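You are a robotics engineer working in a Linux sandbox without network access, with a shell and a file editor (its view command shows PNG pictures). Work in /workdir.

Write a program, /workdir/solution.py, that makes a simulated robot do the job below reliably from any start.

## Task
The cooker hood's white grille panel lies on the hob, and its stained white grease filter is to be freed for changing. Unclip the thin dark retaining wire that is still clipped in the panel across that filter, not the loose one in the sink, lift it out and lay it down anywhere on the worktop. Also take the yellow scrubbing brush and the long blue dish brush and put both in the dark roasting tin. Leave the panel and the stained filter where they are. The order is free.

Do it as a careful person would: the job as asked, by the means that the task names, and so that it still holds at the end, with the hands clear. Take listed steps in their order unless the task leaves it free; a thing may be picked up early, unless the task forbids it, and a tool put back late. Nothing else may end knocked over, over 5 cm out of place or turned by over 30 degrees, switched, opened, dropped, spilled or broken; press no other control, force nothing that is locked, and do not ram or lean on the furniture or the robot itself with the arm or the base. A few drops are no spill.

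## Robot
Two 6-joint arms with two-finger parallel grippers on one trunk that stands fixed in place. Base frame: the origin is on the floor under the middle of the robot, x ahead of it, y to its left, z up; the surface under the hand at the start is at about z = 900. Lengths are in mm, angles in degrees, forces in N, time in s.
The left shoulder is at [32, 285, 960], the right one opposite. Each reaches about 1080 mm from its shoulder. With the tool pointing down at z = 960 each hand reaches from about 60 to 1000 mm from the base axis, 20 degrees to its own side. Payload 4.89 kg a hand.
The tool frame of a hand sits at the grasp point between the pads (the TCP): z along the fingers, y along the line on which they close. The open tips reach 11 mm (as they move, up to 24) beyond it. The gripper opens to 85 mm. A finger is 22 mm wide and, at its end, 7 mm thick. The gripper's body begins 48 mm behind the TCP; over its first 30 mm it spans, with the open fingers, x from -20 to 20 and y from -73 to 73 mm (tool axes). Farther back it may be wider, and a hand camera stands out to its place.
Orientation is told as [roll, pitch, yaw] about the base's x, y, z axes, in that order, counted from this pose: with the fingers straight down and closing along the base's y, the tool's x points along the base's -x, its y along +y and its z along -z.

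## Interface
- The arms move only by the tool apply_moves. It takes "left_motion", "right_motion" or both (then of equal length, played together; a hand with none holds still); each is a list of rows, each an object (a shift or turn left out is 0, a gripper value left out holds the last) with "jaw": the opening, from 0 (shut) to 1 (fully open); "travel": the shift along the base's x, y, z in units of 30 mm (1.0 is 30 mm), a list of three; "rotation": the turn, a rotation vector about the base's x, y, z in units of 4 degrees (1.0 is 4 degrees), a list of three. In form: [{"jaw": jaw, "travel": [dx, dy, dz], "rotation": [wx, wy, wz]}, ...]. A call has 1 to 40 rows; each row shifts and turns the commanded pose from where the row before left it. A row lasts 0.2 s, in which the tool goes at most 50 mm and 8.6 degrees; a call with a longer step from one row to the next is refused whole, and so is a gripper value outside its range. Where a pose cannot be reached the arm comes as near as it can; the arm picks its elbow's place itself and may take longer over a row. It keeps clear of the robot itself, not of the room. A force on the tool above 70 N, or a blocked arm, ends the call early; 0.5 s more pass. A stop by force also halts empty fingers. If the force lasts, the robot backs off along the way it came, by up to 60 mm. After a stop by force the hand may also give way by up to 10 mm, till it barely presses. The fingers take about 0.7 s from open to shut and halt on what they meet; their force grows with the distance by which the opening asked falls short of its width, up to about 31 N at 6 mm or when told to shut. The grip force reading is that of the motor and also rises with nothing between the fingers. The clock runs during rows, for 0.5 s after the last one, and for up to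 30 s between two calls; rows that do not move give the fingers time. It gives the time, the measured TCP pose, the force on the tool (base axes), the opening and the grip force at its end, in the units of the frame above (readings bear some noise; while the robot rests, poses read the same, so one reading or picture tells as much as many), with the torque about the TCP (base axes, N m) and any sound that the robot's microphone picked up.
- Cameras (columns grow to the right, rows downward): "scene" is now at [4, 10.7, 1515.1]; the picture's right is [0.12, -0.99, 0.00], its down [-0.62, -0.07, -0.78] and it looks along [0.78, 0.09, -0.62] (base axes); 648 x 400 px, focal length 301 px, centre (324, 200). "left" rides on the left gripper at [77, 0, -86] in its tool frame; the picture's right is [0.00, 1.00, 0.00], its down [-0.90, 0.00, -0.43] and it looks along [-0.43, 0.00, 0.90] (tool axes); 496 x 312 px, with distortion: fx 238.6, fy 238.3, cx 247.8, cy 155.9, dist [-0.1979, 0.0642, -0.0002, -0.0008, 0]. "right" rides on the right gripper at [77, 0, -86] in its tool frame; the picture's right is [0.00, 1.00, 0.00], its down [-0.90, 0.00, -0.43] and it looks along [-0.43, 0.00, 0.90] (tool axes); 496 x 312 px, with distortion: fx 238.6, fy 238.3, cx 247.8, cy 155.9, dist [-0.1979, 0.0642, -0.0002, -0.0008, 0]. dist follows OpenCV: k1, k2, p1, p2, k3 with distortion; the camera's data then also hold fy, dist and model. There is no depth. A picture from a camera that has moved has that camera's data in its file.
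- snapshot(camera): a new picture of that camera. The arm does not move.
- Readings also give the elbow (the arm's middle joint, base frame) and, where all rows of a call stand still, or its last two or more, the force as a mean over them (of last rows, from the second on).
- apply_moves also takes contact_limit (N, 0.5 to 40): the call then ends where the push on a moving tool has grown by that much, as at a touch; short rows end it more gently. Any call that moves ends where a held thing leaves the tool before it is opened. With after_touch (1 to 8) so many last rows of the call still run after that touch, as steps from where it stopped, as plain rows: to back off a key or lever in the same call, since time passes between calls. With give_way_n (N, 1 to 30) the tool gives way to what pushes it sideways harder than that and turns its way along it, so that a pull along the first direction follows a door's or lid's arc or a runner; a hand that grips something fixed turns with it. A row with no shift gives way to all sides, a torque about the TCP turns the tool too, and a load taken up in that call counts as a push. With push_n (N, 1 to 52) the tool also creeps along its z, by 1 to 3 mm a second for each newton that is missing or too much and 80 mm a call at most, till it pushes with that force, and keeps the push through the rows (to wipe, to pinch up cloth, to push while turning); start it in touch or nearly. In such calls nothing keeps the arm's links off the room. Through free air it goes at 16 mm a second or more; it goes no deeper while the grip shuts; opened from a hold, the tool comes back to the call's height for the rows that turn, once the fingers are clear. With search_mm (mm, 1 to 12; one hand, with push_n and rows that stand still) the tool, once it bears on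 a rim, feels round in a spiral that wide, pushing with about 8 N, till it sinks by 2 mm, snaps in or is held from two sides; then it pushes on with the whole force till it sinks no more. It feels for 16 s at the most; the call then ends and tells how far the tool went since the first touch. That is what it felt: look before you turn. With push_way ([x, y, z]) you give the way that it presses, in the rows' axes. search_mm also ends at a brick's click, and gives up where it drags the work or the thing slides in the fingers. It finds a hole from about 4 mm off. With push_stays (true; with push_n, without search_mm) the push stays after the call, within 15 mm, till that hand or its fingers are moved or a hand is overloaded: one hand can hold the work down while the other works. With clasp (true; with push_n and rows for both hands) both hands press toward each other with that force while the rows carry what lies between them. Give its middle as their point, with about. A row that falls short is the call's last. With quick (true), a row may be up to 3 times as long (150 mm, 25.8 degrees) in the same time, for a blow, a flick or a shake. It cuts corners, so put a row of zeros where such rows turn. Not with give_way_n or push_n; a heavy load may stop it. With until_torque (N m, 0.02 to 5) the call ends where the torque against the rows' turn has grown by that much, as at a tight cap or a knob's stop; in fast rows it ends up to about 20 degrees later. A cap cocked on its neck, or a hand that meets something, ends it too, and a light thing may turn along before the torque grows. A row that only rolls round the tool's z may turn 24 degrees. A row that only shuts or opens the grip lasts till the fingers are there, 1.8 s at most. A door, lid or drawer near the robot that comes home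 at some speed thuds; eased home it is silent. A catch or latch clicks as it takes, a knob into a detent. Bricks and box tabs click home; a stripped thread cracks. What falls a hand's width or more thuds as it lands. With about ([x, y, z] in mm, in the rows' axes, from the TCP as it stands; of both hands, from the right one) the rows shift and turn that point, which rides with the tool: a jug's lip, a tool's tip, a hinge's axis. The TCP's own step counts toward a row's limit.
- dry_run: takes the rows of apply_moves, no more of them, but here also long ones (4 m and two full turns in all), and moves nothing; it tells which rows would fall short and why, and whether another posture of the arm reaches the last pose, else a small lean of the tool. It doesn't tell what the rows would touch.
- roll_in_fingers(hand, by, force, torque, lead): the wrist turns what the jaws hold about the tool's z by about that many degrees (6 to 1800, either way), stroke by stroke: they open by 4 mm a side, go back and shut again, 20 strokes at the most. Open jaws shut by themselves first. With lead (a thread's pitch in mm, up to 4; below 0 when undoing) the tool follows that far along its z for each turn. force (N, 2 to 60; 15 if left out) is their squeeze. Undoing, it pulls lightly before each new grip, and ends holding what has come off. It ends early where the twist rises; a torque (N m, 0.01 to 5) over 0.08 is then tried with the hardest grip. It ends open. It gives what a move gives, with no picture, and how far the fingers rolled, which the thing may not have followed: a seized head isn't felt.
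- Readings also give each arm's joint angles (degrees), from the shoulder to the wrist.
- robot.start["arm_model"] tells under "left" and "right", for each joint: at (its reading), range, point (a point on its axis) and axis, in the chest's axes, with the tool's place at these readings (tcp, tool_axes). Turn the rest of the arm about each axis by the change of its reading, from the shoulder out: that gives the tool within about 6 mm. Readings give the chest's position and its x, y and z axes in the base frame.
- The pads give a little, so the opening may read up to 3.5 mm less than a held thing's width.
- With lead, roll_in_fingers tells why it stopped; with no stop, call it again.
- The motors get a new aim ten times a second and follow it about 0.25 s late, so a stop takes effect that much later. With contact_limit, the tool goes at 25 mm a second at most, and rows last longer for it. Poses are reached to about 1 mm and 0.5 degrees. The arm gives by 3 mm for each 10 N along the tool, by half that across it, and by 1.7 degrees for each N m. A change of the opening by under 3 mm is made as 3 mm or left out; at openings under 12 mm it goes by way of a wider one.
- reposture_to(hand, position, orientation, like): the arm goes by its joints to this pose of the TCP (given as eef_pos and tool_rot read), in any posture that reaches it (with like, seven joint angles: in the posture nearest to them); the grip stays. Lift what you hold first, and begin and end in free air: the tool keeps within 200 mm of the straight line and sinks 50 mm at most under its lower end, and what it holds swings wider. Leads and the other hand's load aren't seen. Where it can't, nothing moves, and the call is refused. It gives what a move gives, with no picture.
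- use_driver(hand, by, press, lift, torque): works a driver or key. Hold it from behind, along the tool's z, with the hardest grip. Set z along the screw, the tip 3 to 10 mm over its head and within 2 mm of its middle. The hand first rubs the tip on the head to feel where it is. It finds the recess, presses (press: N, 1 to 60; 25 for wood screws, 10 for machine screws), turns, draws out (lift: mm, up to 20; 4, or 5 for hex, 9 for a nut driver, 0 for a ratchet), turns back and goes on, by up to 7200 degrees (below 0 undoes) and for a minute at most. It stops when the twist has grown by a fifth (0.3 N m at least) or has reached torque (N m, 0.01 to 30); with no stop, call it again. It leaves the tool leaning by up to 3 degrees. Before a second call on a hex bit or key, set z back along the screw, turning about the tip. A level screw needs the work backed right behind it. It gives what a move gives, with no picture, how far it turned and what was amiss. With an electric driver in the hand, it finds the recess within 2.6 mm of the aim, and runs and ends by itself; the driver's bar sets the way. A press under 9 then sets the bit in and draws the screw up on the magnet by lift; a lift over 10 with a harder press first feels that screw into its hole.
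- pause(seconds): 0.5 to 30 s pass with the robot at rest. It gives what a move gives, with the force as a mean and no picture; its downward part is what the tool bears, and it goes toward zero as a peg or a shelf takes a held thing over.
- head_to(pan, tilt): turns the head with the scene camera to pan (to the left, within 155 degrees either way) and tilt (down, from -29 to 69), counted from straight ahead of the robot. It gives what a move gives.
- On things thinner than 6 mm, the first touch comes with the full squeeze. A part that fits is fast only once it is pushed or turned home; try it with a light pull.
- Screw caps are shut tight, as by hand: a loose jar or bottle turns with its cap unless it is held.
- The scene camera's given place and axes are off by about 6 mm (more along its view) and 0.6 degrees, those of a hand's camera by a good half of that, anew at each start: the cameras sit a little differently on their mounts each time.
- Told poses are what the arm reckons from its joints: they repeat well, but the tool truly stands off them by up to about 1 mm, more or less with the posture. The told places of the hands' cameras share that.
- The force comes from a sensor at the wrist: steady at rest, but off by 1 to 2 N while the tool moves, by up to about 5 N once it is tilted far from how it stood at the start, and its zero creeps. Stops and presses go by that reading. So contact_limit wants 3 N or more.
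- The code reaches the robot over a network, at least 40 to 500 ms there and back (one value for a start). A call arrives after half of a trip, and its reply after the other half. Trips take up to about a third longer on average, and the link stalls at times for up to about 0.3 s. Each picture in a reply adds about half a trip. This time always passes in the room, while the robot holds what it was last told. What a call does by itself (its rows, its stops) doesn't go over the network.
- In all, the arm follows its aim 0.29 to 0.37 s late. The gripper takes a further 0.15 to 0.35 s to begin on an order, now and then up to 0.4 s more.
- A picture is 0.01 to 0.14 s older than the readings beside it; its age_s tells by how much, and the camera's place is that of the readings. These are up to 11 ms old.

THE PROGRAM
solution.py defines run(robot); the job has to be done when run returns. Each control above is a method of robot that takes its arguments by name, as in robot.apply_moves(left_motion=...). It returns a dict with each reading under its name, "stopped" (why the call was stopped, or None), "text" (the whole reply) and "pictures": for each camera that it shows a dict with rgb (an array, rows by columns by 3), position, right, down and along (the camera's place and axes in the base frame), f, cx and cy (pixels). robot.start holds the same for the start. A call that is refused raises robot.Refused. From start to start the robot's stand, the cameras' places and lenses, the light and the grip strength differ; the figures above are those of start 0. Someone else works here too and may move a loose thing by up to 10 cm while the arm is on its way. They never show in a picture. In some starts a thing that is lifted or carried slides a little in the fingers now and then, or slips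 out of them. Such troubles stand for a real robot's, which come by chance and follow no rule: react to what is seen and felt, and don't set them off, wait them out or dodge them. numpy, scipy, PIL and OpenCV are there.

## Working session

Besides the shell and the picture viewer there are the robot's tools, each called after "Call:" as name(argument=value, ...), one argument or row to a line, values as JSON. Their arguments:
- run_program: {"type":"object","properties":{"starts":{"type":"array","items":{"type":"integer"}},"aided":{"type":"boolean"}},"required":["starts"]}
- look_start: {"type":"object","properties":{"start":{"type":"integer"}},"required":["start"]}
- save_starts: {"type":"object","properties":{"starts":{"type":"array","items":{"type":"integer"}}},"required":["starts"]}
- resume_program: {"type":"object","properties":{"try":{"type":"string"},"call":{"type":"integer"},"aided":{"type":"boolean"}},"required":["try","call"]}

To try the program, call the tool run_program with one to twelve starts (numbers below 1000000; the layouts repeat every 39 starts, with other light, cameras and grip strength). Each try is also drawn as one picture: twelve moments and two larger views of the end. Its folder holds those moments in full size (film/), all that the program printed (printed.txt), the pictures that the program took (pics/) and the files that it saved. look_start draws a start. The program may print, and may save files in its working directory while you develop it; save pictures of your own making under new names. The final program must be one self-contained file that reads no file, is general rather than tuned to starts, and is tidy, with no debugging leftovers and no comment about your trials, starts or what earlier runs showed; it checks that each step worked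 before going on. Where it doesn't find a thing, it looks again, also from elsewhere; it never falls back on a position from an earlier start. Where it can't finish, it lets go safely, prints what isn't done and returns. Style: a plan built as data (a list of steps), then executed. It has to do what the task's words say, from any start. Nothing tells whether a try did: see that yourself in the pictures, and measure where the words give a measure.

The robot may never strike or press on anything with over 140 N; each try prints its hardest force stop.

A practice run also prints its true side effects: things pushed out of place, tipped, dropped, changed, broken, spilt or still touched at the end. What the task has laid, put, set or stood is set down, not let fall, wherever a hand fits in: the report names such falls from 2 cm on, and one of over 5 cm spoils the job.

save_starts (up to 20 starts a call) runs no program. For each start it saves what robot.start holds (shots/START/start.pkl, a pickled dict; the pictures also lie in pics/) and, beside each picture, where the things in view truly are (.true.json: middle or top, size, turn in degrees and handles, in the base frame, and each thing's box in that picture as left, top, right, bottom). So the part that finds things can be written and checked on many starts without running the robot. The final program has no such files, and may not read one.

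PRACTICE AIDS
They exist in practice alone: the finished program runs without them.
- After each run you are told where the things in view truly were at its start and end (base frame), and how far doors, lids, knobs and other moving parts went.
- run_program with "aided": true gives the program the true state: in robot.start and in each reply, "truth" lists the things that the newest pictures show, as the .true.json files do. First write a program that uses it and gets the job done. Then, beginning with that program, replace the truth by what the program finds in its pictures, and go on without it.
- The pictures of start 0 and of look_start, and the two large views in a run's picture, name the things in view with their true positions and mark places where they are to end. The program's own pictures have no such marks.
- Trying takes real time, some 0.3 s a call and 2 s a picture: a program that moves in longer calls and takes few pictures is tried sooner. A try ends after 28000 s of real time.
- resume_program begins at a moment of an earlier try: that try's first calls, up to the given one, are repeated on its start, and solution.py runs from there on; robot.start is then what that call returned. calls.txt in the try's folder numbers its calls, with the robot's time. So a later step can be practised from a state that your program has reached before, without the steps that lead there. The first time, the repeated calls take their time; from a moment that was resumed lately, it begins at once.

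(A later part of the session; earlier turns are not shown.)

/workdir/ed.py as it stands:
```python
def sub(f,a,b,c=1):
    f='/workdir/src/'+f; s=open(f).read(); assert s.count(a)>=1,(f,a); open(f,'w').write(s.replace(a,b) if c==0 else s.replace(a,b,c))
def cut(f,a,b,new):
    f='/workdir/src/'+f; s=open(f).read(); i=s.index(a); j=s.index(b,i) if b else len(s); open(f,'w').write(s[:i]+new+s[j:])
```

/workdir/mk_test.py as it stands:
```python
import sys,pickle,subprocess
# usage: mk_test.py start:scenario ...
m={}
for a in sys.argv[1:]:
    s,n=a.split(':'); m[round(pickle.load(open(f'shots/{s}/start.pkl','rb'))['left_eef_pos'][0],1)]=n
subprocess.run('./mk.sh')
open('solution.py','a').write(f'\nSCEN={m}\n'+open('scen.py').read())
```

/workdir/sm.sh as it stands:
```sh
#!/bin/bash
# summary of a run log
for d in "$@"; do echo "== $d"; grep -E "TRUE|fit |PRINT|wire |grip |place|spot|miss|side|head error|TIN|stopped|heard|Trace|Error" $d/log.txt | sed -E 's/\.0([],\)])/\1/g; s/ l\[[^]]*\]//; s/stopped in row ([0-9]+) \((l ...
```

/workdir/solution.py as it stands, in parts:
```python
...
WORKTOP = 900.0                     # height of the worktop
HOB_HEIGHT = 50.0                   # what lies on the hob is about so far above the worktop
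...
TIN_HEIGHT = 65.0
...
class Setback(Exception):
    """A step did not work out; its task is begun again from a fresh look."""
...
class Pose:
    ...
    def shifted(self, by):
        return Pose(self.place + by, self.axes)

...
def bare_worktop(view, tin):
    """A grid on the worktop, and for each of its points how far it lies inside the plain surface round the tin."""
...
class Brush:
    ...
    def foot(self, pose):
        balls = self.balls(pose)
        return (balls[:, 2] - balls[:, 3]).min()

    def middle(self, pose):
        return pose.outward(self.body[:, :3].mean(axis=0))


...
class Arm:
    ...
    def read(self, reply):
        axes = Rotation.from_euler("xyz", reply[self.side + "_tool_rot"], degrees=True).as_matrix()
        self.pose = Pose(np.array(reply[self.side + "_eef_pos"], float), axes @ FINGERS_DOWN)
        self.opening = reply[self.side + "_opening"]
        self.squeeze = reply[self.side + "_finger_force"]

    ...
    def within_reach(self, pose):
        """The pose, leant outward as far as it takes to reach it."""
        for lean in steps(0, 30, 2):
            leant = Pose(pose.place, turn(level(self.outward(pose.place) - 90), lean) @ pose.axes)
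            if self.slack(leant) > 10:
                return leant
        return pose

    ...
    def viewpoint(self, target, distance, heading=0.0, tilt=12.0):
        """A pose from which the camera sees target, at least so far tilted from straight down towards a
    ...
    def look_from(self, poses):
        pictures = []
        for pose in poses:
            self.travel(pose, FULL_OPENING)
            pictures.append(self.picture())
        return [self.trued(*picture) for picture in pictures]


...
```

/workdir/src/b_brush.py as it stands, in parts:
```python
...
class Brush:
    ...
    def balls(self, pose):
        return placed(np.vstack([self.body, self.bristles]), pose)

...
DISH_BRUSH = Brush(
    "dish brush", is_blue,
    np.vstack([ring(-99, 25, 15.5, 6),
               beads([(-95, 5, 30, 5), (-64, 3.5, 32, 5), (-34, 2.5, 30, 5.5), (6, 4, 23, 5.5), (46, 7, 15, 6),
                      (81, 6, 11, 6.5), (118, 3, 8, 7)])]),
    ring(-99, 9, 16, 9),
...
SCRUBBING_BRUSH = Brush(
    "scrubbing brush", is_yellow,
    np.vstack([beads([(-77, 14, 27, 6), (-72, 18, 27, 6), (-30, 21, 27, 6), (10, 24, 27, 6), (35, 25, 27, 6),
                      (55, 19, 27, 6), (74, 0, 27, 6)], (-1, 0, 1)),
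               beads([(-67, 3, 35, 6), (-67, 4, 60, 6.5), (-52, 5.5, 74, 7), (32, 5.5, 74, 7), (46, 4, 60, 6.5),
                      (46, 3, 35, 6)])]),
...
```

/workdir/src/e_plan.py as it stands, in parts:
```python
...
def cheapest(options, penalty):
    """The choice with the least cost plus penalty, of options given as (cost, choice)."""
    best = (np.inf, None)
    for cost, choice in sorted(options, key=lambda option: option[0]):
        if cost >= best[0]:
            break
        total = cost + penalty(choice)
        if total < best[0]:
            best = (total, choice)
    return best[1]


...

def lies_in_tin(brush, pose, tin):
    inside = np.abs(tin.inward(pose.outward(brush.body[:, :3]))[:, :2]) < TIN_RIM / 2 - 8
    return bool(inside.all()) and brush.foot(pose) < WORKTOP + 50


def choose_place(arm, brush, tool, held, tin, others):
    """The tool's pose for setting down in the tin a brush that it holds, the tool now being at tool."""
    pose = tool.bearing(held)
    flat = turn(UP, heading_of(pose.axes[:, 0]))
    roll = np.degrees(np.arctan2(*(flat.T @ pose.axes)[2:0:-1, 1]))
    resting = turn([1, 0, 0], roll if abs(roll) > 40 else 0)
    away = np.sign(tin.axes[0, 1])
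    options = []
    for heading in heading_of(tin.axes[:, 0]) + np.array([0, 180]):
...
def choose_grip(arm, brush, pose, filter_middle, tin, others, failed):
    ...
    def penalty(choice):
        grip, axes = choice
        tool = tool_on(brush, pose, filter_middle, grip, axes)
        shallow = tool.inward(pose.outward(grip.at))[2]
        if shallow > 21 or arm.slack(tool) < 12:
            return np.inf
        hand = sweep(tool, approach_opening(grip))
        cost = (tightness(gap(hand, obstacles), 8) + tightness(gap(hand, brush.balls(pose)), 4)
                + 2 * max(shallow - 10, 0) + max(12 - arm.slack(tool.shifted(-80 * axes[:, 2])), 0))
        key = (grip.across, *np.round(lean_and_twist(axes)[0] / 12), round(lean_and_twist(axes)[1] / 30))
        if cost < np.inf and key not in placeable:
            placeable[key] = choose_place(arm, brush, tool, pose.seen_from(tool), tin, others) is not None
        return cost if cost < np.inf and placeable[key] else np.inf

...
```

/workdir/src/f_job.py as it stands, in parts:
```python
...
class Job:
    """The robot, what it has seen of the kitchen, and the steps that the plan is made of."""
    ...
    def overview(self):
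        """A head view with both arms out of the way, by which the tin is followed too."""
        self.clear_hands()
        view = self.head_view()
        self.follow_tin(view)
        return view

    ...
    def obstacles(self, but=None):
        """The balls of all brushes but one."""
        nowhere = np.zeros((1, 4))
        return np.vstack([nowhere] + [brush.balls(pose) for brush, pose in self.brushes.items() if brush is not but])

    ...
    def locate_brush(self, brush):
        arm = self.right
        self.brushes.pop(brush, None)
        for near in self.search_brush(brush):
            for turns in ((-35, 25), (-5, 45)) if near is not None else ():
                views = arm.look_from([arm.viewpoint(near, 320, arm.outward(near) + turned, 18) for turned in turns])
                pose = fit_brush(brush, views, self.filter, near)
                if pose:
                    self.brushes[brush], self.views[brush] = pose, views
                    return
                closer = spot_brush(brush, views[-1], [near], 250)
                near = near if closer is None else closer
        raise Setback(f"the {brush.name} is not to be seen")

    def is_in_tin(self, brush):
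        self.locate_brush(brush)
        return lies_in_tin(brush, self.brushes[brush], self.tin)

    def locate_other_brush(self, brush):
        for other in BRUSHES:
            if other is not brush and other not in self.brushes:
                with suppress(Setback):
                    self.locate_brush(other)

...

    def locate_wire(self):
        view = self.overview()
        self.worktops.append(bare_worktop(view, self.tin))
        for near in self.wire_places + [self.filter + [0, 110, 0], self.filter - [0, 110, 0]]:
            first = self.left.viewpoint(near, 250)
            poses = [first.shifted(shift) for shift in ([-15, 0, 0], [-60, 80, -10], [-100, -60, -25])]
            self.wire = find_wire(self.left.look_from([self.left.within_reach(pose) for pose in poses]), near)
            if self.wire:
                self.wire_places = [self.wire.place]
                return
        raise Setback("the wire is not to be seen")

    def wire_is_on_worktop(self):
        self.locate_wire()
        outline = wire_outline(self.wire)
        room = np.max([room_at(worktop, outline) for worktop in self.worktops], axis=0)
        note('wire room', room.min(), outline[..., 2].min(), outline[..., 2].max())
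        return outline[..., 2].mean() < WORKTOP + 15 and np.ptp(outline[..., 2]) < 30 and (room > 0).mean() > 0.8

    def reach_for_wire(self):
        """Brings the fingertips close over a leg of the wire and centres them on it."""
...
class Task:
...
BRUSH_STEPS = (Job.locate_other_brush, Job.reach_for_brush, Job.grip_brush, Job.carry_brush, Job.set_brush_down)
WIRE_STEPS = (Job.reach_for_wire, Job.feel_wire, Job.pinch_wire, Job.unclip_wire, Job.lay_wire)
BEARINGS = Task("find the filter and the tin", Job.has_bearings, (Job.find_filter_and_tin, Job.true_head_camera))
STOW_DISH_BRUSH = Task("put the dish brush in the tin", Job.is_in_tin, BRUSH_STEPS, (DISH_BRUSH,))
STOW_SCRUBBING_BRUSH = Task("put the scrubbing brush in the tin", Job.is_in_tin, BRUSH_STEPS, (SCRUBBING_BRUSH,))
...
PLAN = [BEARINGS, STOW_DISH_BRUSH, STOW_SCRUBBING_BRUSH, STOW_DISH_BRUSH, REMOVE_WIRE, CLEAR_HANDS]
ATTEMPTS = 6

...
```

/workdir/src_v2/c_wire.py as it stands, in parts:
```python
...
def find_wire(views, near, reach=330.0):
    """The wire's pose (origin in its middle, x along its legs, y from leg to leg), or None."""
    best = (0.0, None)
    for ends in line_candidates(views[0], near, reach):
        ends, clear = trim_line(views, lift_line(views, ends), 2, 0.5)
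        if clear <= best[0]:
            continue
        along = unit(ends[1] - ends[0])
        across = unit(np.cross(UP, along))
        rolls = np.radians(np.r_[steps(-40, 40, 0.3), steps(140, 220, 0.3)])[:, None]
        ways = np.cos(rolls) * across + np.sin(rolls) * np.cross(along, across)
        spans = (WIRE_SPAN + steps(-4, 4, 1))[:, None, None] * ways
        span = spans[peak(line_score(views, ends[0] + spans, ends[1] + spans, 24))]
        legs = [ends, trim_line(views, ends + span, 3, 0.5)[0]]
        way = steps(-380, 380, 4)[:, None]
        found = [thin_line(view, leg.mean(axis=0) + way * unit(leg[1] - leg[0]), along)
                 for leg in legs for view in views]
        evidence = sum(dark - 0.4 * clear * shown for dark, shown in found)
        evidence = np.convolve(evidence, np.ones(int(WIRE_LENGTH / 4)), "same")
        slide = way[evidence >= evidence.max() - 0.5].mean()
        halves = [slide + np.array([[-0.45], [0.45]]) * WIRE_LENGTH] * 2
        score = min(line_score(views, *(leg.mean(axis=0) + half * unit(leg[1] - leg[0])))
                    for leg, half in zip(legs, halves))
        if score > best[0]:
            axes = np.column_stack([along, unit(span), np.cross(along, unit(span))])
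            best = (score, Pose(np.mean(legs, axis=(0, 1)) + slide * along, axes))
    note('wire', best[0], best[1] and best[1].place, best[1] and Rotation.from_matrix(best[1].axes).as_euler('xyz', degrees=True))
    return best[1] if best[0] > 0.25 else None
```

```bash
cd /workdir && python3 - <<'E'
from ed import *
sub('e_plan.py',"if shallow > 21 or","if shallow > 25 or")
sub('e_plan.py',"def choose_place(",'''def lies_over(balls, others):
    """Whether any of some balls is straight above any of the others."""
    stacked = cdist(balls[:, :2], others[:, :2]) < balls[:, 3:] + others[:, 3]
    return bool((stacked & (balls[:, 2:3] > others[:, 2])).any())


def choose_place(''')
sub('f_job.py',"((-35, 25), (-5, 45))","((-45, 15), (-15, 35))")
sub('f_job.py',"    def locate_other_brush(",'''    def is_off_other_brush(self, brush):
        if self.is_in_tin(brush):
            return True
        self.locate_other_brush(brush)
        return not lies_over(brush.balls(self.brushes[brush]), self.obstacles(brush))

    def locate_other_brush(''')
cut('f_job.py','STOW_DISH_BRUSH = ','ATTEMPTS = 6','''STOW_UPPER_BRUSH = Task("put the dish brush in the tin", Job.is_off_other_brush, BRUSH_STEPS, (DISH_BRUSH,))
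STOW_SCRUBBING_BRUSH = Task("put the scrubbing brush in the tin", Job.is_in_tin, BRUSH_STEPS, (SCRUBBING_BRUSH,))
STOW_DISH_BRUSH = Task("put the dish brush in the tin", Job.is_in_tin, BRUSH_STEPS, (DISH_BRUSH,))
REMOVE_WIRE = Task("unclip the wire and lay it on the worktop", Job.wire_is_on_worktop, WIRE_STEPS)
CLEAR_HANDS = Task("take the hands clear", Job.hands_are_clear, (Job.clear_hands,))

# The dish brush goes first if it lies across the other one. A task that is already done is only checked.
PLAN = [BEARINGS, STOW_UPPER_BRUSH, STOW_SCRUBBING_BRUSH, STOW_DISH_BRUSH, REMOVE_WIRE, CLEAR_HANDS]
''')
sub('f_job.py','ATTEMPTS = 6','ATTEMPTS = 8')
E
python3 mk_test.py 27:dish_side2 28:dish_rim 29:dish_worktop 30:scrub_side2 31:scrub_rim 32:wire_way 33:wire_far 34:dish_stale 35:tin2
```

```text
1320 solution.py
```

Call:
run_program(
  starts=[27,28,29,30,31,32,33,34,35],
  aided=true,
)

```text
start 27: the program ran to its end; ended at 304 s after 143 calls; force stops 0; side effects: none; picture: runs/022_start27/film.png
truly, at the start (base frame, mm): hood grille panel middle [932.0, 0.0, 998.0], turned -90.0 degrees; scrubbing brush middle [887.0, -120.0, 991.0], turned 0.0 degrees; roasting tin middle [555.0, 200.0, 932.0], turned -90.0 degrees; dish brush middle [967.0, -167.0, 990.0], turned -92.0 degrees; oven mode dial middle [397.0, 142.0, 806.0], turned to 0.0 degrees (shut 0.0, open 270.0); oven temperature dial middle [397.0, -198.0, 806.0], turned to 0.0 degrees (shut 0.0, open 260.0)
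truly, at the end (base frame, mm): hood grille panel middle [932.0, 0.0, 998.0], turned -90.0 degrees; scrubbing brush middle [510.0, 201.0, 946.0], turned 87.0 degrees; roasting tin middle [555.0, 200.0, 932.0], turned -90.0 degrees; dish brush middle [616.0, 191.0, 924.0], turned -95.0 degrees
truly, parts that move: oven mode dial turns from 0 (shut) to 270 (open) degrees: 0 at the start, 0 to 0 on the way, 0 at the end; oven temperature dial turns from 0 (shut) to 260 (open) degrees: 0 at the start, 0 to 0 on the way, 0 at the end; front left knob turns from 0 (shut) to 170 (open) degrees: 0 at the start, 0 to 0 on the way, 0 at the end; left slide bolt slides from 0 (shut) to 12 (open) mm: 0 at the start, 0 to 0 on the way, 0 at the end; spray trigger turns from 0 (shut) to 20 (open) degrees: -0 at the start, -0 to -0 on the way, -0 at the end; back left knob turns from 0 (shut) to 170 (open) degrees: 0 at the start, 0 to 0 on the way, 0 at the end; front right knob turns from 0 (shut) to 170 (open) degrees: 0 at the start, 0 to 0 on the way, 0 at the end; back right knob turns from 0 (shut) to 170 (open) degrees: 0 at the start, 0 to 0 on the way, 0 at the end
SCENARIO dish_side2
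put the dish brush in the tin: it slipped out of the fingers
put the dish brush in the tin: it slipped out of the fingers
Done. cpu 25

start 28: the program ran to its end; ended at 344 s after 168 calls; force stops 0; side effects: none; picture: runs/022_start28/film.png
truly, at the start (base frame, mm): hood grille panel middle [882.0, 0.0, 998.0], turned -90.0 degrees; scrubbing brush middle [837.0, -120.0, 991.0], turned 0.0 degrees; roasting tin middle [505.0, 200.0, 932.0], turned -90.0 degrees; dish brush middle [917.0, -167.0, 990.0], turned -92.0 degrees; oven mode dial middle [347.0, 142.0, 806.0], turned to 0.0 degrees (shut 0.0, open 270.0); oven temperature dial middle [347.0, -198.0, 806.0], turned to 0.0 degrees (shut 0.0, open 260.0)
truly, at the end (base frame, mm): hood grille panel middle [882.0, 0.0, 998.0], turned -90.0 degrees; scrubbing brush middle [460.0, 195.0, 946.0], turned 90.0 degrees; roasting tin middle [505.0, 200.0, 932.0], turned -90.0 degrees; dish brush middle [550.0, 186.0, 924.0], turned -90.0 degrees
truly, parts that move: oven mode dial turns from 0 (shut) to 270 (open) degrees: 0 at the start, 0 to 0 on the way, 0 at the end; oven temperature dial turns from 0 (shut) to 260 (open) degrees: 0 at the start, 0 to 0 on the way, 0 at the end; left slide bolt slides from 0 (shut) to 12 (open) mm: 0 at the start, 0 to 0 on the way, -0 at the end; spray trigger turns from 0 (shut) to 20 (open) degrees: -0 at the start, -0 to -0 on the way, -0 at the end; back left knob turns from 0 (shut) to 170 (open) degrees: 0 at the start, 0 to 0 on the way, 0 at the end; back right knob turns from 0 (shut) to 170 (open) degrees: 0 at the start, 0 to 0 on the way, 0 at the end; front right knob turns from 0 (shut) to 170 (open) degrees: 0 at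 the start, 0 to 0 on the way, 0 at the end; front left knob turns from 0 (shut) to 170 (open) degrees: 0 at the start, 0 to 0 on the way, 0 at the end
SCENARIO dish_rim
put the dish brush in the tin: test drop
put the scrubbing brush in the tin: it slipped out of the fingers
put the scrubbing brush in the tin: it slipped out of the fingers
Done. cpu 28

start 29: the program ran to its end; ended at 283 s after 135 calls; force stops 0; side effects: none; picture: runs/022_start29/film.png
truly, at the start (base frame, mm): hood grille panel middle [932.0, 0.0, 998.0], turned -90.0 degrees; scrubbing brush middle [887.0, -120.0, 991.0], turned 0.0 degrees; roasting tin middle [555.0, 200.0, 932.0], turned -90.0 degrees; dish brush middle [967.0, -167.0, 990.0], turned -92.0 degrees; front left knob middle [765.0, -262.0, 920.0], turned to 0.0 degrees (shut 0.0, open 170.0); oven mode dial middle [397.0, 142.0, 806.0], turned to 0.0 degrees (shut 0.0, open 270.0); oven temperature dial middle [397.0, -198.0, 806.0], turned to 0.0 degrees (shut 0.0, open 260.0)
truly, at the end (base frame, mm): hood grille panel middle [932.0, -1.0, 998.0], turned -90.0 degrees; scrubbing brush middle [506.0, 201.0, 946.0], turned 90.0 degrees; roasting tin middle [555.0, 200.0, 932.0], turned -90.0 degrees; dish brush middle [596.0, 197.0, 924.0], turned -91.0 degrees
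truly, parts that move: front left knob turns from 0 (shut) to 170 (open) degrees: 0 at the start, 0 to 0 on the way, 0 at the end; oven mode dial turns from 0 (shut) to 270 (open) degrees: 0 at the start, 0 to 0 on the way, 0 at the end; oven temperature dial turns from 0 (shut) to 260 (open) degrees: 0 at the start, 0 to 0 on the way, 0 at the end; left slide bolt slides from 0 (shut) to 12 (open) mm: 0 at the start, 0 to 0 on the way, -0 at the end; spray trigger turns from 0 (shut) to 20 (open) degrees: -0 at the start, -0 to -0 on the way, -0 at the end; back left knob turns from 0 (shut) to 170 (open) degrees: 0 at the start, 0 to 0 on the way, 0 at the end; front right knob turns from 0 (shut) to 170 (open) degrees: 0 at the start, 0 to 0 on the way, 0 at the end; oven door turns from 0 (shut) to 88 (open) degrees: -0 at the start, -0 to -0 on the way, -0 at the end
SCENARIO dish_worktop
put the dish brush in the tin: test drop
Done. cpu 21

start 30: the program ran to its end; ended at 286 s after 130 calls; force stops 0; side effects: none; picture: runs/022_start30/film.png
truly, at the start (base frame, mm): hood grille panel middle [882.0, 0.0, 998.0], turned -90.0 degrees; scrubbing brush middle [837.0, -120.0, 991.0], turned 0.0 degrees; roasting tin middle [505.0, 200.0, 932.0], turned -90.0 degrees; dish brush middle [917.0, -167.0, 990.0], turned -92.0 degrees; front left knob middle [715.0, -262.0, 920.0], turned to 0.0 degrees (shut 0.0, open 170.0); oven mode dial middle [347.0, 142.0, 806.0], turned to 0.0 degrees (shut 0.0, open 270.0); oven temperature dial middle [347.0, -198.0, 806.0], turned to 0.0 degrees (shut 0.0, open 260.0)
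truly, at the end (base frame, mm): hood grille panel middle [882.0, 0.0, 998.0], turned -90.0 degrees; scrubbing brush middle [462.0, 201.0, 946.0], turned -93.0 degrees; roasting tin middle [505.0, 200.0, 932.0], turned -90.0 degrees; dish brush middle [565.0, 194.0, 924.0], turned -94.0 degrees
truly, parts that move: front left knob turns from 0 (shut) to 170 (open) degrees: 0 at the start, 0 to 0 on the way, 0 at the end; oven mode dial turns from 0 (shut) to 270 (open) degrees: 0 at the start, 0 to 0 on the way, 0 at the end; oven temperature dial turns from 0 (shut) to 260 (open) degrees: 0 at the start, 0 to 0 on the way, 0 at the end; spray trigger turns from 0 (shut) to 20 (open) degrees: -0 at the start, -0 to -0 on the way, -0 at the end; left slide bolt slides from 0 (shut) to 12 (open) mm: 0 at the start, 0 to 0 on the way, 0 at the end; back left knob turns from 0 (shut) to 170 (open) degrees: 0 at the start, 0 to 0 on the way, 0 at the end; back right knob turns from 0 (shut) to 170 (open) degrees: 0 at the start, 0 to 0 on the way, 0 at the end; front right knob turns from 0 (shut) to 170 (open) degrees: 0 at the start, 0 to 0 on the way, 0 at the end
SCENARIO scrub_side2
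put the scrubbing brush in the tin: the right arm could not get there
Done. cpu 21

start 31: the program ran to its end; ended at 224 s after 104 calls; force stops 0; side effects: brush was dropped, not set down; scrubbing brush was let fall 6 cm into its place; picture: runs/022_start31/film.png
truly, at the start (base frame, mm): hood grille panel middle [932.0, 0.0, 998.0], turned -90.0 degrees; scrubbing brush middle [887.0, -120.0, 991.0], turned 0.0 degrees; roasting tin middle [555.0, 200.0, 932.0], turned -90.0 degrees; dish brush middle [967.0, -167.0, 990.0], turned -92.0 degrees; oven mode dial middle [397.0, 142.0, 806.0], turned to 0.0 degrees (shut 0.0, open 270.0)
truly, at the end (base frame, mm): hood grille panel middle [931.0, 2.0, 998.0], turned -90.0 degrees; scrubbing brush middle [620.0, 104.0, 975.0], turned 45.0 degrees; roasting tin middle [555.0, 200.0, 932.0], turned -90.0 degrees; dish brush middle [597.0, 191.0, 924.0], turned -104.0 degrees
truly, parts that move: oven mode dial turns from 0 (shut) to 270 (open) degrees: 0 at the start, 0 to 0 on the way, 0 at the end; front left knob turns from 0 (shut) to 170 (open) degrees: 0 at the start, 0 to 0 on the way, 0 at the end; left slide bolt slides from 0 (shut) to 12 (open) mm: 0 at the start, 0 to 0 on the way, -0 at the end; spray trigger turns from 0 (shut) to 20 (open) degrees: -0 at the start, -0 to -0 on the way, -0 at the end; back left knob turns from 0 (shut) to 170 (open) degrees: 0 at the start, 0 to 0 on the way, 0 at the end; front right knob turns from 0 (shut) to 170 (open) degrees: 0 at the start, 0 to 0 on the way, 0 at the end; top drawer unit drawer slides from 0 (shut) to 475 (open) mm: 0 at the start, 0 to 0 on the way, 0 at the end; oven temperature dial turns from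 0 (shut) to 260 (open) degrees: 0 at the start, 0 to 0 on the way, 0 at the end
SCENARIO scrub_rim
put the scrubbing brush in the tin: test drop
Done. cpu 18

start 32: the program ran to its end; ended at 441 s after 201 calls; force stops 0; side effects: none; picture: runs/022_start32/film.png
truly, at the start (base frame, mm): hood grille panel middle [882.0, 0.0, 998.0], turned -90.0 degrees; scrubbing brush middle [837.0, -120.0, 991.0], turned 0.0 degrees; roasting tin middle [505.0, 200.0, 932.0], turned -90.0 degrees; dish brush middle [917.0, -167.0, 990.0], turned -92.0 degrees; oven mode dial middle [347.0, 142.0, 806.0], turned to 0.0 degrees (shut 0.0, open 270.0)
truly, at the end (base frame, mm): hood grille panel middle [882.0, 0.0, 998.0], turned -90.0 degrees; scrubbing brush middle [459.0, 196.0, 946.0], turned 90.0 degrees; roasting tin middle [505.0, 200.0, 932.0], turned -90.0 degrees; dish brush middle [560.0, 190.0, 924.0], turned -91.0 degrees
truly, parts that move: oven mode dial turns from 0 (shut) to 270 (open) degrees: 0 at the start, 0 to 0 on the way, 0 at the end; spray trigger turns from 0 (shut) to 20 (open) degrees: -0 at the start, -0 to -0 on the way, -0 at the end; left slide bolt slides from 0 (shut) to 12 (open) mm: 0 at the start, 0 to 0 on the way, 0 at the end; back left knob turns from 0 (shut) to 170 (open) degrees: 0 at the start, 0 to 0 on the way, 0 at the end; back right knob turns from 0 (shut) to 170 (open) degrees: 0 at the start, 0 to 0 on the way, 0 at the end; front right knob turns from 0 (shut) to 170 (open) degrees: 0 at the start, 0 to 0 on the way, 0 at the end; front left knob turns from 0 (shut) to 170 (open) degrees: 0 at the start, 0 to 0 on the way, 0 at the end; top drawer unit drawer slides from 0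 (shut) to 475 (open) mm: 0 at the start, 0 to 0 on the way, 0 at the end
SCENARIO wire_way
unclip the wire and lay it on the worktop: test drop
unclip the wire and lay it on the worktop: the wire is not under the fingers
unclip the wire and lay it on the worktop: the left arm could not get there
unclip the wire and lay it on the worktop: the wire is not under the fingers
unclip the wire and lay it on the worktop: it slipped out of the fingers
Done. cpu 36

start 33: the program ran to its end; ended at 583 s after 243 calls; force stops 0; side effects: none; picture: runs/022_start33/film.png
truly, at the start (base frame, mm): hood grille panel middle [932.0, 0.0, 998.0], turned -90.0 degrees; scrubbing brush middle [887.0, -120.0, 991.0], turned 0.0 degrees; roasting tin middle [555.0, 200.0, 932.0], turned -90.0 degrees; dish brush middle [967.0, -167.0, 990.0], turned -92.0 degrees; oven temperature dial middle [397.0, -198.0, 806.0], turned to 0.0 degrees (shut 0.0, open 260.0); oven mode dial middle [397.0, 142.0, 806.0], turned to 0.0 degrees (shut 0.0, open 270.0)
truly, at the end (base frame, mm): hood grille panel middle [932.0, -1.0, 998.0], turned -90.0 degrees; scrubbing brush middle [507.0, 196.0, 946.0], turned 90.0 degrees; roasting tin middle [555.0, 200.0, 932.0], turned -90.0 degrees; dish brush middle [608.0, 190.0, 924.0], turned -93.0 degrees
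truly, parts that move: oven temperature dial turns from 0 (shut) to 260 (open) degrees: 0 at the start, 0 to 0 on the way, 0 at the end; oven mode dial turns from 0 (shut) to 270 (open) degrees: 0 at the start, 0 to 0 on the way, 0 at the end; left slide bolt slides from 0 (shut) to 12 (open) mm: 0 at the start, 0 to 0 on the way, 0 at the end; spray trigger turns from 0 (shut) to 20 (open) degrees: -0 at the start, -0 to -0 on the way, -0 at the end; back left knob turns from 0 (shut) to 170 (open) degrees: 0 at the start, 0 to 0 on the way, 0 at the end; front right knob turns from 0 (shut) to 170 (open) degrees: 0 at the start, 0 to 0 on the way, 0 at the end; top drawer unit drawer slides from 0 (shut) to 475 (open) mm: 0 at the start, 0 to 0 on the way, 0 at the end; right slide bolt slides from 0 (shut) to 12 (open) mm: -0 at the start, -0 to -0 on the way, 0 at the end
SCENARIO wire_far
unclip the wire and lay it on the worktop: test drop
unclip the wire and lay it on the worktop: the wire is not under the fingers
unclip the wire and lay it on the worktop: the wire is not under the fingers
unclip the wire and lay it on the worktop: the wire is not under the fingers
unclip the wire and lay it on the worktop: the wire is not under the fingers
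unclip the wire and lay it on the worktop: the wire is not under the fingers
unclip the wire and lay it on the worktop: the wire is not under the fingers
unclip the wire and lay it on the worktop: the wire is not under the fingers
Not done: unclip the wire and lay it on the worktop cpu 67

start 34: the program ran to its end; ended at 314 s after 130 calls; force stops 0; side effects: none; picture: runs/022_start34/film.png
truly, at the start (base frame, mm): hood grille panel middle [882.0, 0.0, 998.0], turned -90.0 degrees; scrubbing brush middle [837.0, -120.0, 991.0], turned 0.0 degrees; roasting tin middle [505.0, 200.0, 932.0], turned -90.0 degrees; dish brush middle [917.0, -167.0, 990.0], turned -92.0 degrees; oven mode dial middle [347.0, 142.0, 806.0], turned to 0.0 degrees (shut 0.0, open 270.0)
truly, at the end (base frame, mm): hood grille panel middle [882.0, 0.0, 998.0], turned -90.0 degrees; scrubbing brush middle [461.0, 195.0, 946.0], turned 90.0 degrees; roasting tin middle [505.0, 200.0, 932.0], turned -90.0 degrees; dish brush middle [561.0, 191.0, 924.0], turned -91.0 degrees
truly, parts that move: oven mode dial turns from 0 (shut) to 270 (open) degrees: 0 at the start, 0 to 0 on the way, 0 at the end; spray trigger turns from 0 (shut) to 20 (open) degrees: -0 at the start, -0 to -0 on the way, -0 at the end; front left knob turns from 0 (shut) to 170 (open) degrees: 0 at the start, 0 to 0 on the way, 0 at the end; left slide bolt slides from 0 (shut) to 12 (open) mm: 0 at the start, 0 to 0 on the way, 0 at the end; back left knob turns from 0 (shut) to 170 (open) degrees: 0 at the start, 0 to 0 on the way, 0 at the end; back right knob turns from 0 (shut) to 170 (open) degrees: 0 at the start, 0 to 0 on the way, 0 at the end; front right knob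 turns from 0 (shut) to 170 (open) degrees: 0 at the start, 0 to 0 on the way, 0 at the end; oven temperature dial turns from 0 (shut) to 260 (open) degrees: 0 at the start, 0 to 0 on the way, 0 at the end
SCENARIO dish_stale
put the dish brush in the tin: the dish brush is no longer where it was
Done. cpu 23

start 35: the program ran to its end; ended at 262 s after 112 calls; force stops 0; side effects: roasting tin was pushed out of place; picture: runs/022_start35/film.png
truly, at the start (base frame, mm): hood grille panel middle [882.0, 0.0, 998.0], turned -90.0 degrees; scrubbing brush middle [837.0, -120.0, 991.0], turned 0.0 degrees; roasting tin middle [505.0, 200.0, 932.0], turned -90.0 degrees; dish brush middle [917.0, -167.0, 990.0], turned -92.0 degrees; front left knob middle [715.0, -262.0, 920.0], turned to 0.0 degrees (shut 0.0, open 170.0); front right knob middle [793.0, -262.0, 920.0], turned to 0.0 degrees (shut 0.0, open 170.0)
truly, at the end (base frame, mm): hood grille panel middle [882.0, 0.0, 998.0], turned -90.0 degrees; scrubbing brush middle [433.0, 116.0, 946.0], turned -84.0 degrees; roasting tin middle [472.0, 121.0, 932.0], turned -85.0 degrees; dish brush middle [533.0, 128.0, 924.0], turned -85.0 degrees
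truly, parts that move: front left knob turns from 0 (shut) to 170 (open) degrees: 0 at the start, 0 to 0 on the way, 0 at the end; front right knob turns from 0 (shut) to 170 (open) degrees: 0 at the start, 0 to 0 on the way, 0 at the end; left slide bolt slides from 0 (shut) to 12 (open) mm: 0 at the start, 0 to 0 on the way, 0 at the end; spray trigger turns from 0 (shut) to 20 (open) degrees: -0 at the start, -0 to -0 on the way, -0 at the end; back left knob turns from 0 (shut) to 170 (open) degrees: 0 at the start, 0 to 0 on the way, 0 at the end; back right knob turns from 0 (shut) to 170 (open) degrees: 0 at the start, 0 to 0 on the way, 0 at the end; top drawer unit drawer slides from 0 (shut) to 475 (open) mm: 0 at the start, 0 to 0 on the way, 0 at the end; oven mode dial turns from 0 (shut) to 270 (open) degrees: 0 at the start, 0 to 0 on the way, 0 at the end
SCENARIO tin2
Done. cpu 19
```

```bash
cd /workdir && for s in 27 28; do W=140 ./sm.sh runs/022_start$s | grep -vE "^(fit|wire|miss|side|spot|l t|head|PIC 1 |PIC 5 |place)" ; done; W=150 ./sm.sh runs/022_start31 | grep -A6 "test drop"
```

```text
== runs/022_start27
grip (-18, 0, 27) [ 966.3 -183.8  993.8] [  4.9 -17.3   0. ] 85.76
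SCENARIO dish_side2
r t50.1 [ 967.3 -184.3 1073.4] tw85 F[-0.2  1.4 -0.7] o0.0 22.7  stopped in row 6 (right hand): the held thing left the tool; the comma 
PRINT put the dish brush in the tin: it slipped out of the fingers
PIC 12 scene TRUE dish brush ([987, -144, 968], -99, 2)
grip (-8, 0, 74) [ 879.  -120.9 1026.5] [ 3.1 -8.5  0. ] 0.23
PIC 23 scene TRUE scrubbing brush ([887, -120, 991], 1, 0)
PIC 24 scene TRUE scrubbing brush ([509, 200, 1029], 87, 4)
r t113.0 [512.6 193.9 994. ] tw87 F[ 0.8  0.  -0.2] o25.5 27.6 {'contact_limit': 4.5} TOUCH20
PIC 25 scene TRUE scrubbing brush ([510, 201, 948], 87, 3)
PIC 26 scene TRUE scrubbing brush ([510, 201, 946], 87, 0)
grip (-18, 0, 27) [ 980.9 -160.8  984.2] [  6.  -20.1   0. ] 82.88
PIC 34 scene TRUE dish brush ([988, -144, 968], -101, 2)
r t157.2 [ 886.5  -74.8 1034.5] tw83 F[0.3 0.7 0. ] o0.0 22.2  stopped in row 14 (right hand): the held thing left the tool; the comm 
PRINT put the dish brush in the tin: it slipped out of the fingers
PIC 35 scene TRUE dish brush ([931, -73, 968], -102, 2)
grip (-18, 0, 27) [925.2 -89.6 982.3] [  5.6 -13.9   0. ] 79.06
PIC 43 scene TRUE dish brush ([931, -73, 968], -103, 2)
PIC 44 scene TRUE dish brush ([612, 192, 1016], -95, 3)
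r t212.2 [609.7 173.9 939.3] tw88 F[0.  0.9 1.2] o18.0 27.8 {'contact_limit': 4.5} TOUCH26
PIC 45 scene TRUE dish brush ([615, 191, 924], -95, 5)
PIC 46 scene TRUE dish brush ([616, 191, 924], -95, 0)
PIC 55 left TRUE retaining wire ([551, 744, 902], 0, 0)
PRINT Done.
== runs/022_start28
grip (-18, 0, 27) [ 915.  -185.5  993.9] [ 2.6 -8.6  0. ] 85.99
PRINT put the dish brush in the tin: test drop
PIC 12 scene TRUE scrubbing brush ([836, -120, 991], 0, 0) TRUE dish brush ([601, 40, 972], -97, 29)
grip (-8, 0, 74) [ 829.1 -123.  1026.1] [-0.5 -3.   0. ] -0.1
PIC 23 scene TRUE scrubbing brush ([836, -121, 991], 0, 0)
r t116.8 [ 764.7  -67.4 1070.5] tw-0 F[ 0.3 -0.2  0. ] o0.0 22.7  stopped in row 10 (right hand): the held thing left the tool; the comm 
PRINT put the scrubbing brush in the tin: it slipped out of the fingers
PIC 24 scene TRUE scrubbing brush ([796, -78, 991], -5, 0)
grip (-8, 0, 74) [ 787.9  -79.8 1025.3] [ 0. -0.  0.] -4.98
PIC 32 scene TRUE scrubbing brush ([796, -79, 991], -5, 0)
r t155.9 [ 667.6   21.9 1113.7] tw-21 F[-0.2  0.2 -0.2] o0.0 20.8  stopped in row 16 (right hand): the held thing left the tool; the comm 
PRINT put the scrubbing brush in the tin: it slipped out of the fingers
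PIC 33 scene TRUE scrubbing brush ([718, 2, 995], 13, 3)
grip (-8, 0, 74) [ 711.4   -3.3 1030.9] [ 0. -0.  0.] 12.68
PIC 41 scene TRUE scrubbing brush ([718, 0, 995], 13, 4)
PIC 42 scene TRUE scrubbing brush ([461, 196, 1032], 90, 2)
r t203.7 [461.9 185.4 987.5] tw90 F[-0.9  0.1  0.8] o25.7 27.8 {'contact_limit': 4.5} TOUCH23
PIC 43 scene TRUE scrubbing brush ([461, 195, 948], 90, 2)
PIC 44 scene TRUE scrubbing brush ([460, 195, 946], 90, 0)
grip (-40, 0, 30) [594.5  -1.  964. ] [-5.7  2.   0. ] 85.01
PIC 52 scene TRUE dish brush ([600, 40, 972], -97, 29)
PIC 53 scene TRUE dish brush ([551, 188, 1022], -89, 5)
r t252.6 [551.1 148.9 937. ] tw91 F[-0.4 -0.2 -0.2] o16.8 27.8 {'contact_limit': 4.5} TOUCH26
PIC 54 scene TRUE dish brush ([550, 187, 924], -90, 4)
PIC 55 scene TRUE dish brush ([550, 186, 924], -90, 4)
PIC 65 left TRUE retaining wire ([502, 683, 902], 0, 0)
PRINT Done.
PRINT put the scrubbing brush in the tin: test drop
PIC 23 scene TRUE scrubbing brush ([620, 104, 975], 45, 25) TRUE dish brush ([597, 191, 924], -104, 0)
fit scrubbing brush 0.28 [620.2 102.6 977.6] [-1.5 21.7 45.7] 912.13
fit dish brush 0.48 [595.  185.1 926.8] [-9.8  1.  77.3] 903.45
wire 0.67 [898.5 148.  953.4] [ 1.4 -0.4  0.2]
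wire room 0.0 949.78 957.04
miss 0.77 0.91 [823.1 236.9 979. ] -0.31
```

```bash
cd /workdir && for s in 32 33; do W=150 ./sm.sh runs/022_start$s | sed -n '/SCENARIO wire/,$p;/test drop/,$p' | uniq | head -50; done
```

```text
PRINT unclip the wire and lay it on the worktop: test drop
PIC 38 left TRUE retaining wire ([697, 426, 936], -63, 19)
wire 0.24 [762.9 388.5 906.1] [174.2  -0.3  -0.3]
wire 0.29 [859.8 358.1 936.4] [-7.9  0.  -0.4]
wire room 0.0 924.05 948.79
PRINT unclip the wire and lay it on the worktop: the wire is not under the fingers
PIC 46 left TRUE retaining wire ([697, 425, 936], -63, 19)
wire 0.69 [699.8 424.7 933.6] [-20.2   0.   26.7]
wire room 0.0 902.54 964.69
miss -0.24 0.63 [661.7 500.4 926.5] 25.78
l t271.3 [661.1 500.2 929.5] tw26 F[-0.1  0.4  1.6] o0.0 16.8 {'contact_limit': 3.5} TOUCH19
side [-0.1 -0.3 -1.7]
side [-0.1  0.2 -1.4]
side [-0.3  0.4 -1. ]
side [-0.2 -0.4 -0.9]
PRINT unclip the wire and lay it on the worktop: the left arm could not get there
PIC 51 left TRUE retaining wire ([692, 420, 936], -63, 19)
wire 0.43 [791.9 462.5 925.6] [167.3   0.4  26.2]
wire room 0.0 904.58 946.69
PIC 54 left TRUE retaining wire ([692, 420, 936], -63, 18)
PRINT unclip the wire and lay it on the worktop: the wire is not under the fingers
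PIC 56 left TRUE retaining wire ([691, 420, 936], -63, 18)
wire 0.29 [692.6 417.1 927.9] [165.2   0.8  25.7]
wire room 0.0 902.35 953.51
miss -5.43 0.86 [728.1 344.1 974.9] 26.95
miss -0.07 0.9 [728.2 343.8 974.9] 27.13
l t389.7 [728.2 343.5 970.2] tw27 F[0.2 0.2 1.6] o0.0 18.0 {'contact_limit': 3.5} TOUCH30
side [-0.8 -0.4  0. ]
spot [408.1 685.  924. ] -90.0 [-1.  81.9 38.2]
l t416.2 [408.4 684.6 936.5] tw-90 F[0.3 0.2 0.7] o0.0 18.8  stopped in row 24 (left hand): the held thing left the tool; the comma 
PRINT unclip the wire and lay it on the worktop: it slipped out of the fingers
PIC 62 left TRUE retaining wire ([498, 689, 902], -180, 0)
wire 0.74 [497.8 668.9 901.2] [ 0.5 -1.4 90.8]
wire room 44.37 895.88 906.49
PRINT Done.
PRINT unclip the wire and lay it on the worktop: test drop
wire 0.25 [825.5 395.9 901.6] [175.7  -3.2  -3.2]
wire 0.36 [847.8 359.6 935.2] [-8.8 -0.9 -0.8]
wire room 0.0 918.6 951.88
PIC 45 left TRUE retaining wire ([619, 600, 905], -22, 2)
PRINT unclip the wire and lay it on the worktop: the wire is not under the fingers
wire 0.09 [787.1 243.3 982.1] [20.   6.4 -4.7]
wire 0.36 [852.1 360.  934.4] [-8.2  0.  -0.1]
wire room 0.0 921.61 947.29
PRINT unclip the wire and lay it on the worktop: the wire is not under the fingers
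wire 0.08 [843.3  43.3 909.9] [-32.5   0.  120.3]
wire 0.35 [849.1 359.4 934.7] [-8.2 -0.4 -0.4]
wire room 0.0 920.44 948.94
PRINT unclip the wire and lay it on the worktop: the wire is not under the fingers
wire 0.08 [922.2 204.4 929.4] [-158.2   -0.5    0.3]
wire 0.35 [850.1 360.  934.4] [-8.2  0.  -0.1]
wire room 0.0 921.61 947.29
PRINT unclip the wire and lay it on the worktop: the wire is not under the fingers
wire 0.08 [681.1 157.  880.1] [-163.     0.     0.7]
wire 0.38 [849.6 360.5 934. ] [-8.5 -0.4 -0.4]
wire room 0.0 919.32 948.75
PRINT unclip the wire and lay it on the worktop: the wire is not under the fingers
wire 0.1 [923.9 202.8 926.1] [-157.9    0.5    0.2]
wire 0.33 [850.1 359.9 934.4] [-8.2  0.  -0.1]
wire room 0.0 921.61 947.29
PRINT unclip the wire and lay it on the worktop: the wire is not under the fingers
wire 0.07 [919.4 282.3 998.1] [34.4 -0.9  0.9]
wire 0.34 [851.9 360.1 934.4] [-8.2  0.   0. ]
wire room 0.0 921.61 947.29
PRINT unclip the wire and lay it on the worktop: the wire is not under the fingers
wire 0.06 [699.8 157.2 882.2] [-164.8    2.3   -1. ]
wire 0.35 [850.3 361.3 932.7] [-8.5 -0.9 -0.6]
wire room 0.0 916.54 948.81
PRINT Not done: unclip the wire and lay it on the worktop
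```

```bash
cd /workdir && for d in runs/01[3-9]_* runs/02*; do [ -f $d/log.txt ] && echo -n "$(grep -E '^ +wire [0-9]' $d/log.txt | awk '{print $2}' | tr '\n' '/') "; done; echo; for d in runs/01[5-9]_* runs/02*; do [ -f $d/log.txt ] && echo -n "$(grep -E '^ +miss' $d/log.txt | awk '{print $3}' | tr '\n' '/') "; done; echo; grep -rhoE '"name": "[^"]*"' shots/*/ --include=*.true.json | sort | uniq -c | sort -rn | head -50 | awk '{$2="";print}' | tr '\n' ';'; grep -h "left the tool" runs/01[3-9]_*/log.txt runs/02*/log.txt | cut -c1-125
```

```text
0.75/0.82/0.68/ 0.87/0.89/0.81/ 0.79/0.7/ 0.9/0.78/ 0.77/0.72/ 0.84/0.74/ 0.92/0.76/ 0.82/0.7/ 0.87/0.78/ 0.77/0.68/ 0.89/0.77/ 0.77/0.72/ 0.74/0.67/ 0.85/0.79/ 0.7/0.57/ 0.9/0.64/ 0.87/0.86/0.75/ 0.83/0.8/0.67/ 0.87/0.72/ 0.84/0.69/ 0.85/0.76/ 0.82/0.77/ 0.86/0.65/ 0.86/0.71/ 0.9/0.83/ 0.93/0.78/ 0.67/0.55/ 0.88/0.24/0.29/0.69/0.43/0.29/0.74/ 0.88/0.25/0.36/0.09/0.36/0.08/0.35/0.08/0.35/0.08/0.38/0.1/0.33/0.07/0.34/0.06/0.35/ 0.81/0.7/ 0.77/0.7/ 
0.94/0.94/ 0.92/ 0.94/0.96/ 0.94/0.94/ 0.93/0.92/ 0.95/0.95/ 0.95/ 0.95/ 0.94/ 0.9/ 0.9/0.9/ 0.91/ 0.93/0.94/ 0.92/0.93/ 0.92/0.92/ 0.93/0.95/0.93/ 0.92/0.85/ 0.94/0.89/ 0.94/ 0.92/ 0.84/ 0.94/ 0.92/0.9/ 0.95/ 0.75/0.74/ 0.91/0.9/ 0.92/0.63/0.86/0.9/ 0.93/0.92/ 0.94/0.91/ 0.93/ 
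117  "scrubbing brush";117  "roasting tin";117  "hood grille panel";117  "dish brush";78  "oven mode dial";54  "oven temperature dial";45  "front left knob";15  "retaining wire";15  "front right knob";3  "back left knob";r t48.9 [ 964.5 -179.7 1056.4] l[  5.5 -19.6] tw85 F[-0.4 -0.5 -0.5] o0.0 19.3  stopped in row 5 (right hand): the held thing
r t113.2 [ 802.5  -97.7 1070.9] l[-0.6 -3. ] tw0 F[ 0.  -0.4 -0.4] o0.0 35.2  stopped in row 7 (right hand): the held thing l
r t110.2 [ 820.7 -113.1 1071.3] l[-0.5 -3.1] tw-0 F[ 0.1 -0.3 -0.4] o0.0 18.8  stopped in row 5 (right hand): the held thing 
r t50.6 [ 890.8 -159.4 1083.1] l[ 2.4 -8.5] tw86 F[-0.5 -0.2 -0.9] o0.0 24.5  stopped in row 11 (right hand): the held thing 
r t243.6 [ 936.7 -164.6 1012.5] l[27.3 -6.5] tw-78 F[-1.   1.5  0.7] o0.0 24.2  stopped in row 3 (right hand): the held thing
r t102.5 [ 941.8 -148.7 1016.5] l[ 12.2 -12.5] tw-88 F[-0.5  0.8  0.1] o0.0 24.2  stopped in row 4 (right hand): the held thi
r t134.7 [ 916.4 -142.5 1089.5] l[ -0.4 -16.5] tw-88 F[-0.2 -0.3 -0.4] o0.0 24.1  stopped in row 12 (right hand): the held th
r t50.1 [ 967.3 -184.3 1073.4] l[  6.  -21.4] tw85 F[-0.2  1.4 -0.7] o0.0 22.7  stopped in row 6 (right hand): the held thing
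r t157.2 [ 886.5  -74.8 1034.5] l[  6.4 -20.5] tw83 F[0.3 0.7 0. ] o0.0 22.2  stopped in row 14 (right hand): the held thing 
r t116.8 [ 764.7  -67.4 1070.5] l[-0.5 -3.1] tw-0 F[ 0.3 -0.2  0. ] o0.0 22.7  stopped in row 10 (right hand): the held thing
r t155.9 [ 667.6   21.9 1113.7] l[-0.3 -0.1] tw-21 F[-0.2  0.2 -0.2] o0.0 20.8  stopped in row 16 (right hand): the held thin
l t416.2 [408.4 684.6 936.5] l[0.1 0.1] tw-90 F[0.3 0.2 0.7] o0.0 18.8  stopped in row 24 (left hand): the held thing left th
```

```bash
cd /workdir && python3 - <<'E'
from ed import *
sub('e_plan.py',"""    return bool(inside.all()) and brush.foot(pose) < WORKTOP + 50""","""    return bool(inside.all()) and brush.middle(pose)[2] < WORKTOP + TIN_HEIGHT + 5""")
sub('e_plan.py',"def lies_in_tin(brush, pose, tin):\n",'def lies_in_tin(brush, pose, tin):\n    """Whether a brush lies wholly inside the rim, and is not perched on it or on the other brush."""\n')
sub('c_wire.py','''    """The wire's pose (origin in its middle, x along its legs, y from leg to leg), or None."""''','''    """How clearly (0 to 1) the views show the wire, and its pose: the origin in its middle, x along its legs,
    y from leg to leg."""''')
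sub('c_wire.py',"    return best[1] if best[0] > 0.25 else None","    return best")
cut('f_job.py','    def locate_wire(','    def wire_is_on_worktop','''    def locate_wire(self):
        """Looks from place to place, over the filter and the worktop beside it, till the wire shows clearly."""
        arm = self.left
        view = self.overview()
        self.worktops.append(bare_worktop(view, self.tin))
        round_filter = self.filter + [[0, 110, 0], [0, -110, 0], [-200, 450, -HOB_HEIGHT], [-350, 700, -HOB_HEIGHT]]
        best = (0.25, None)
        for near in [*self.wire_places, *round_filter]:
            first = arm.viewpoint(near, 250)
            poses = [first.shifted(shift) for shift in ([-15, 0, 0], [-60, 80, -10], [-100, -60, -25])]
            views = arm.look_from([arm.within_reach(pose) for pose in poses])
            best = max(best, find_wire(views, near), key=lambda found: found[0])
            if best[0] > 0.5:
                break
        self.wire = best[1]
        if not self.wire:
            raise Setback("the wire is not to be seen")
        self.wire_places = [self.wire.place]

''')
E
cat > mk_final.sh <<'E'
#!/bin/bash
cd /workdir && cat src/[a-y]_*.py | grep -vE "^\s+(note|trace)\(" > solution.py && python3 -c "import ast;ast.parse(open('solution.py').read())" && wc -l solution.py && awk 'length>120{print FILENAME": "FNR": "length}' solution.py; python3 -m pyflakes solution.py 2>&1 | head
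E
chmod +x mk_final.sh; ./mk_final.sh; python3 mk_test.py 31:scrub_rim 32:wire_way 33:wire_far 36:tin1 37:tin3 38:scrub_stale2
```

```text
1280 solution.py
solution.py: 914: 123
python3.13: No module named pyflakes
1329 solution.py
```

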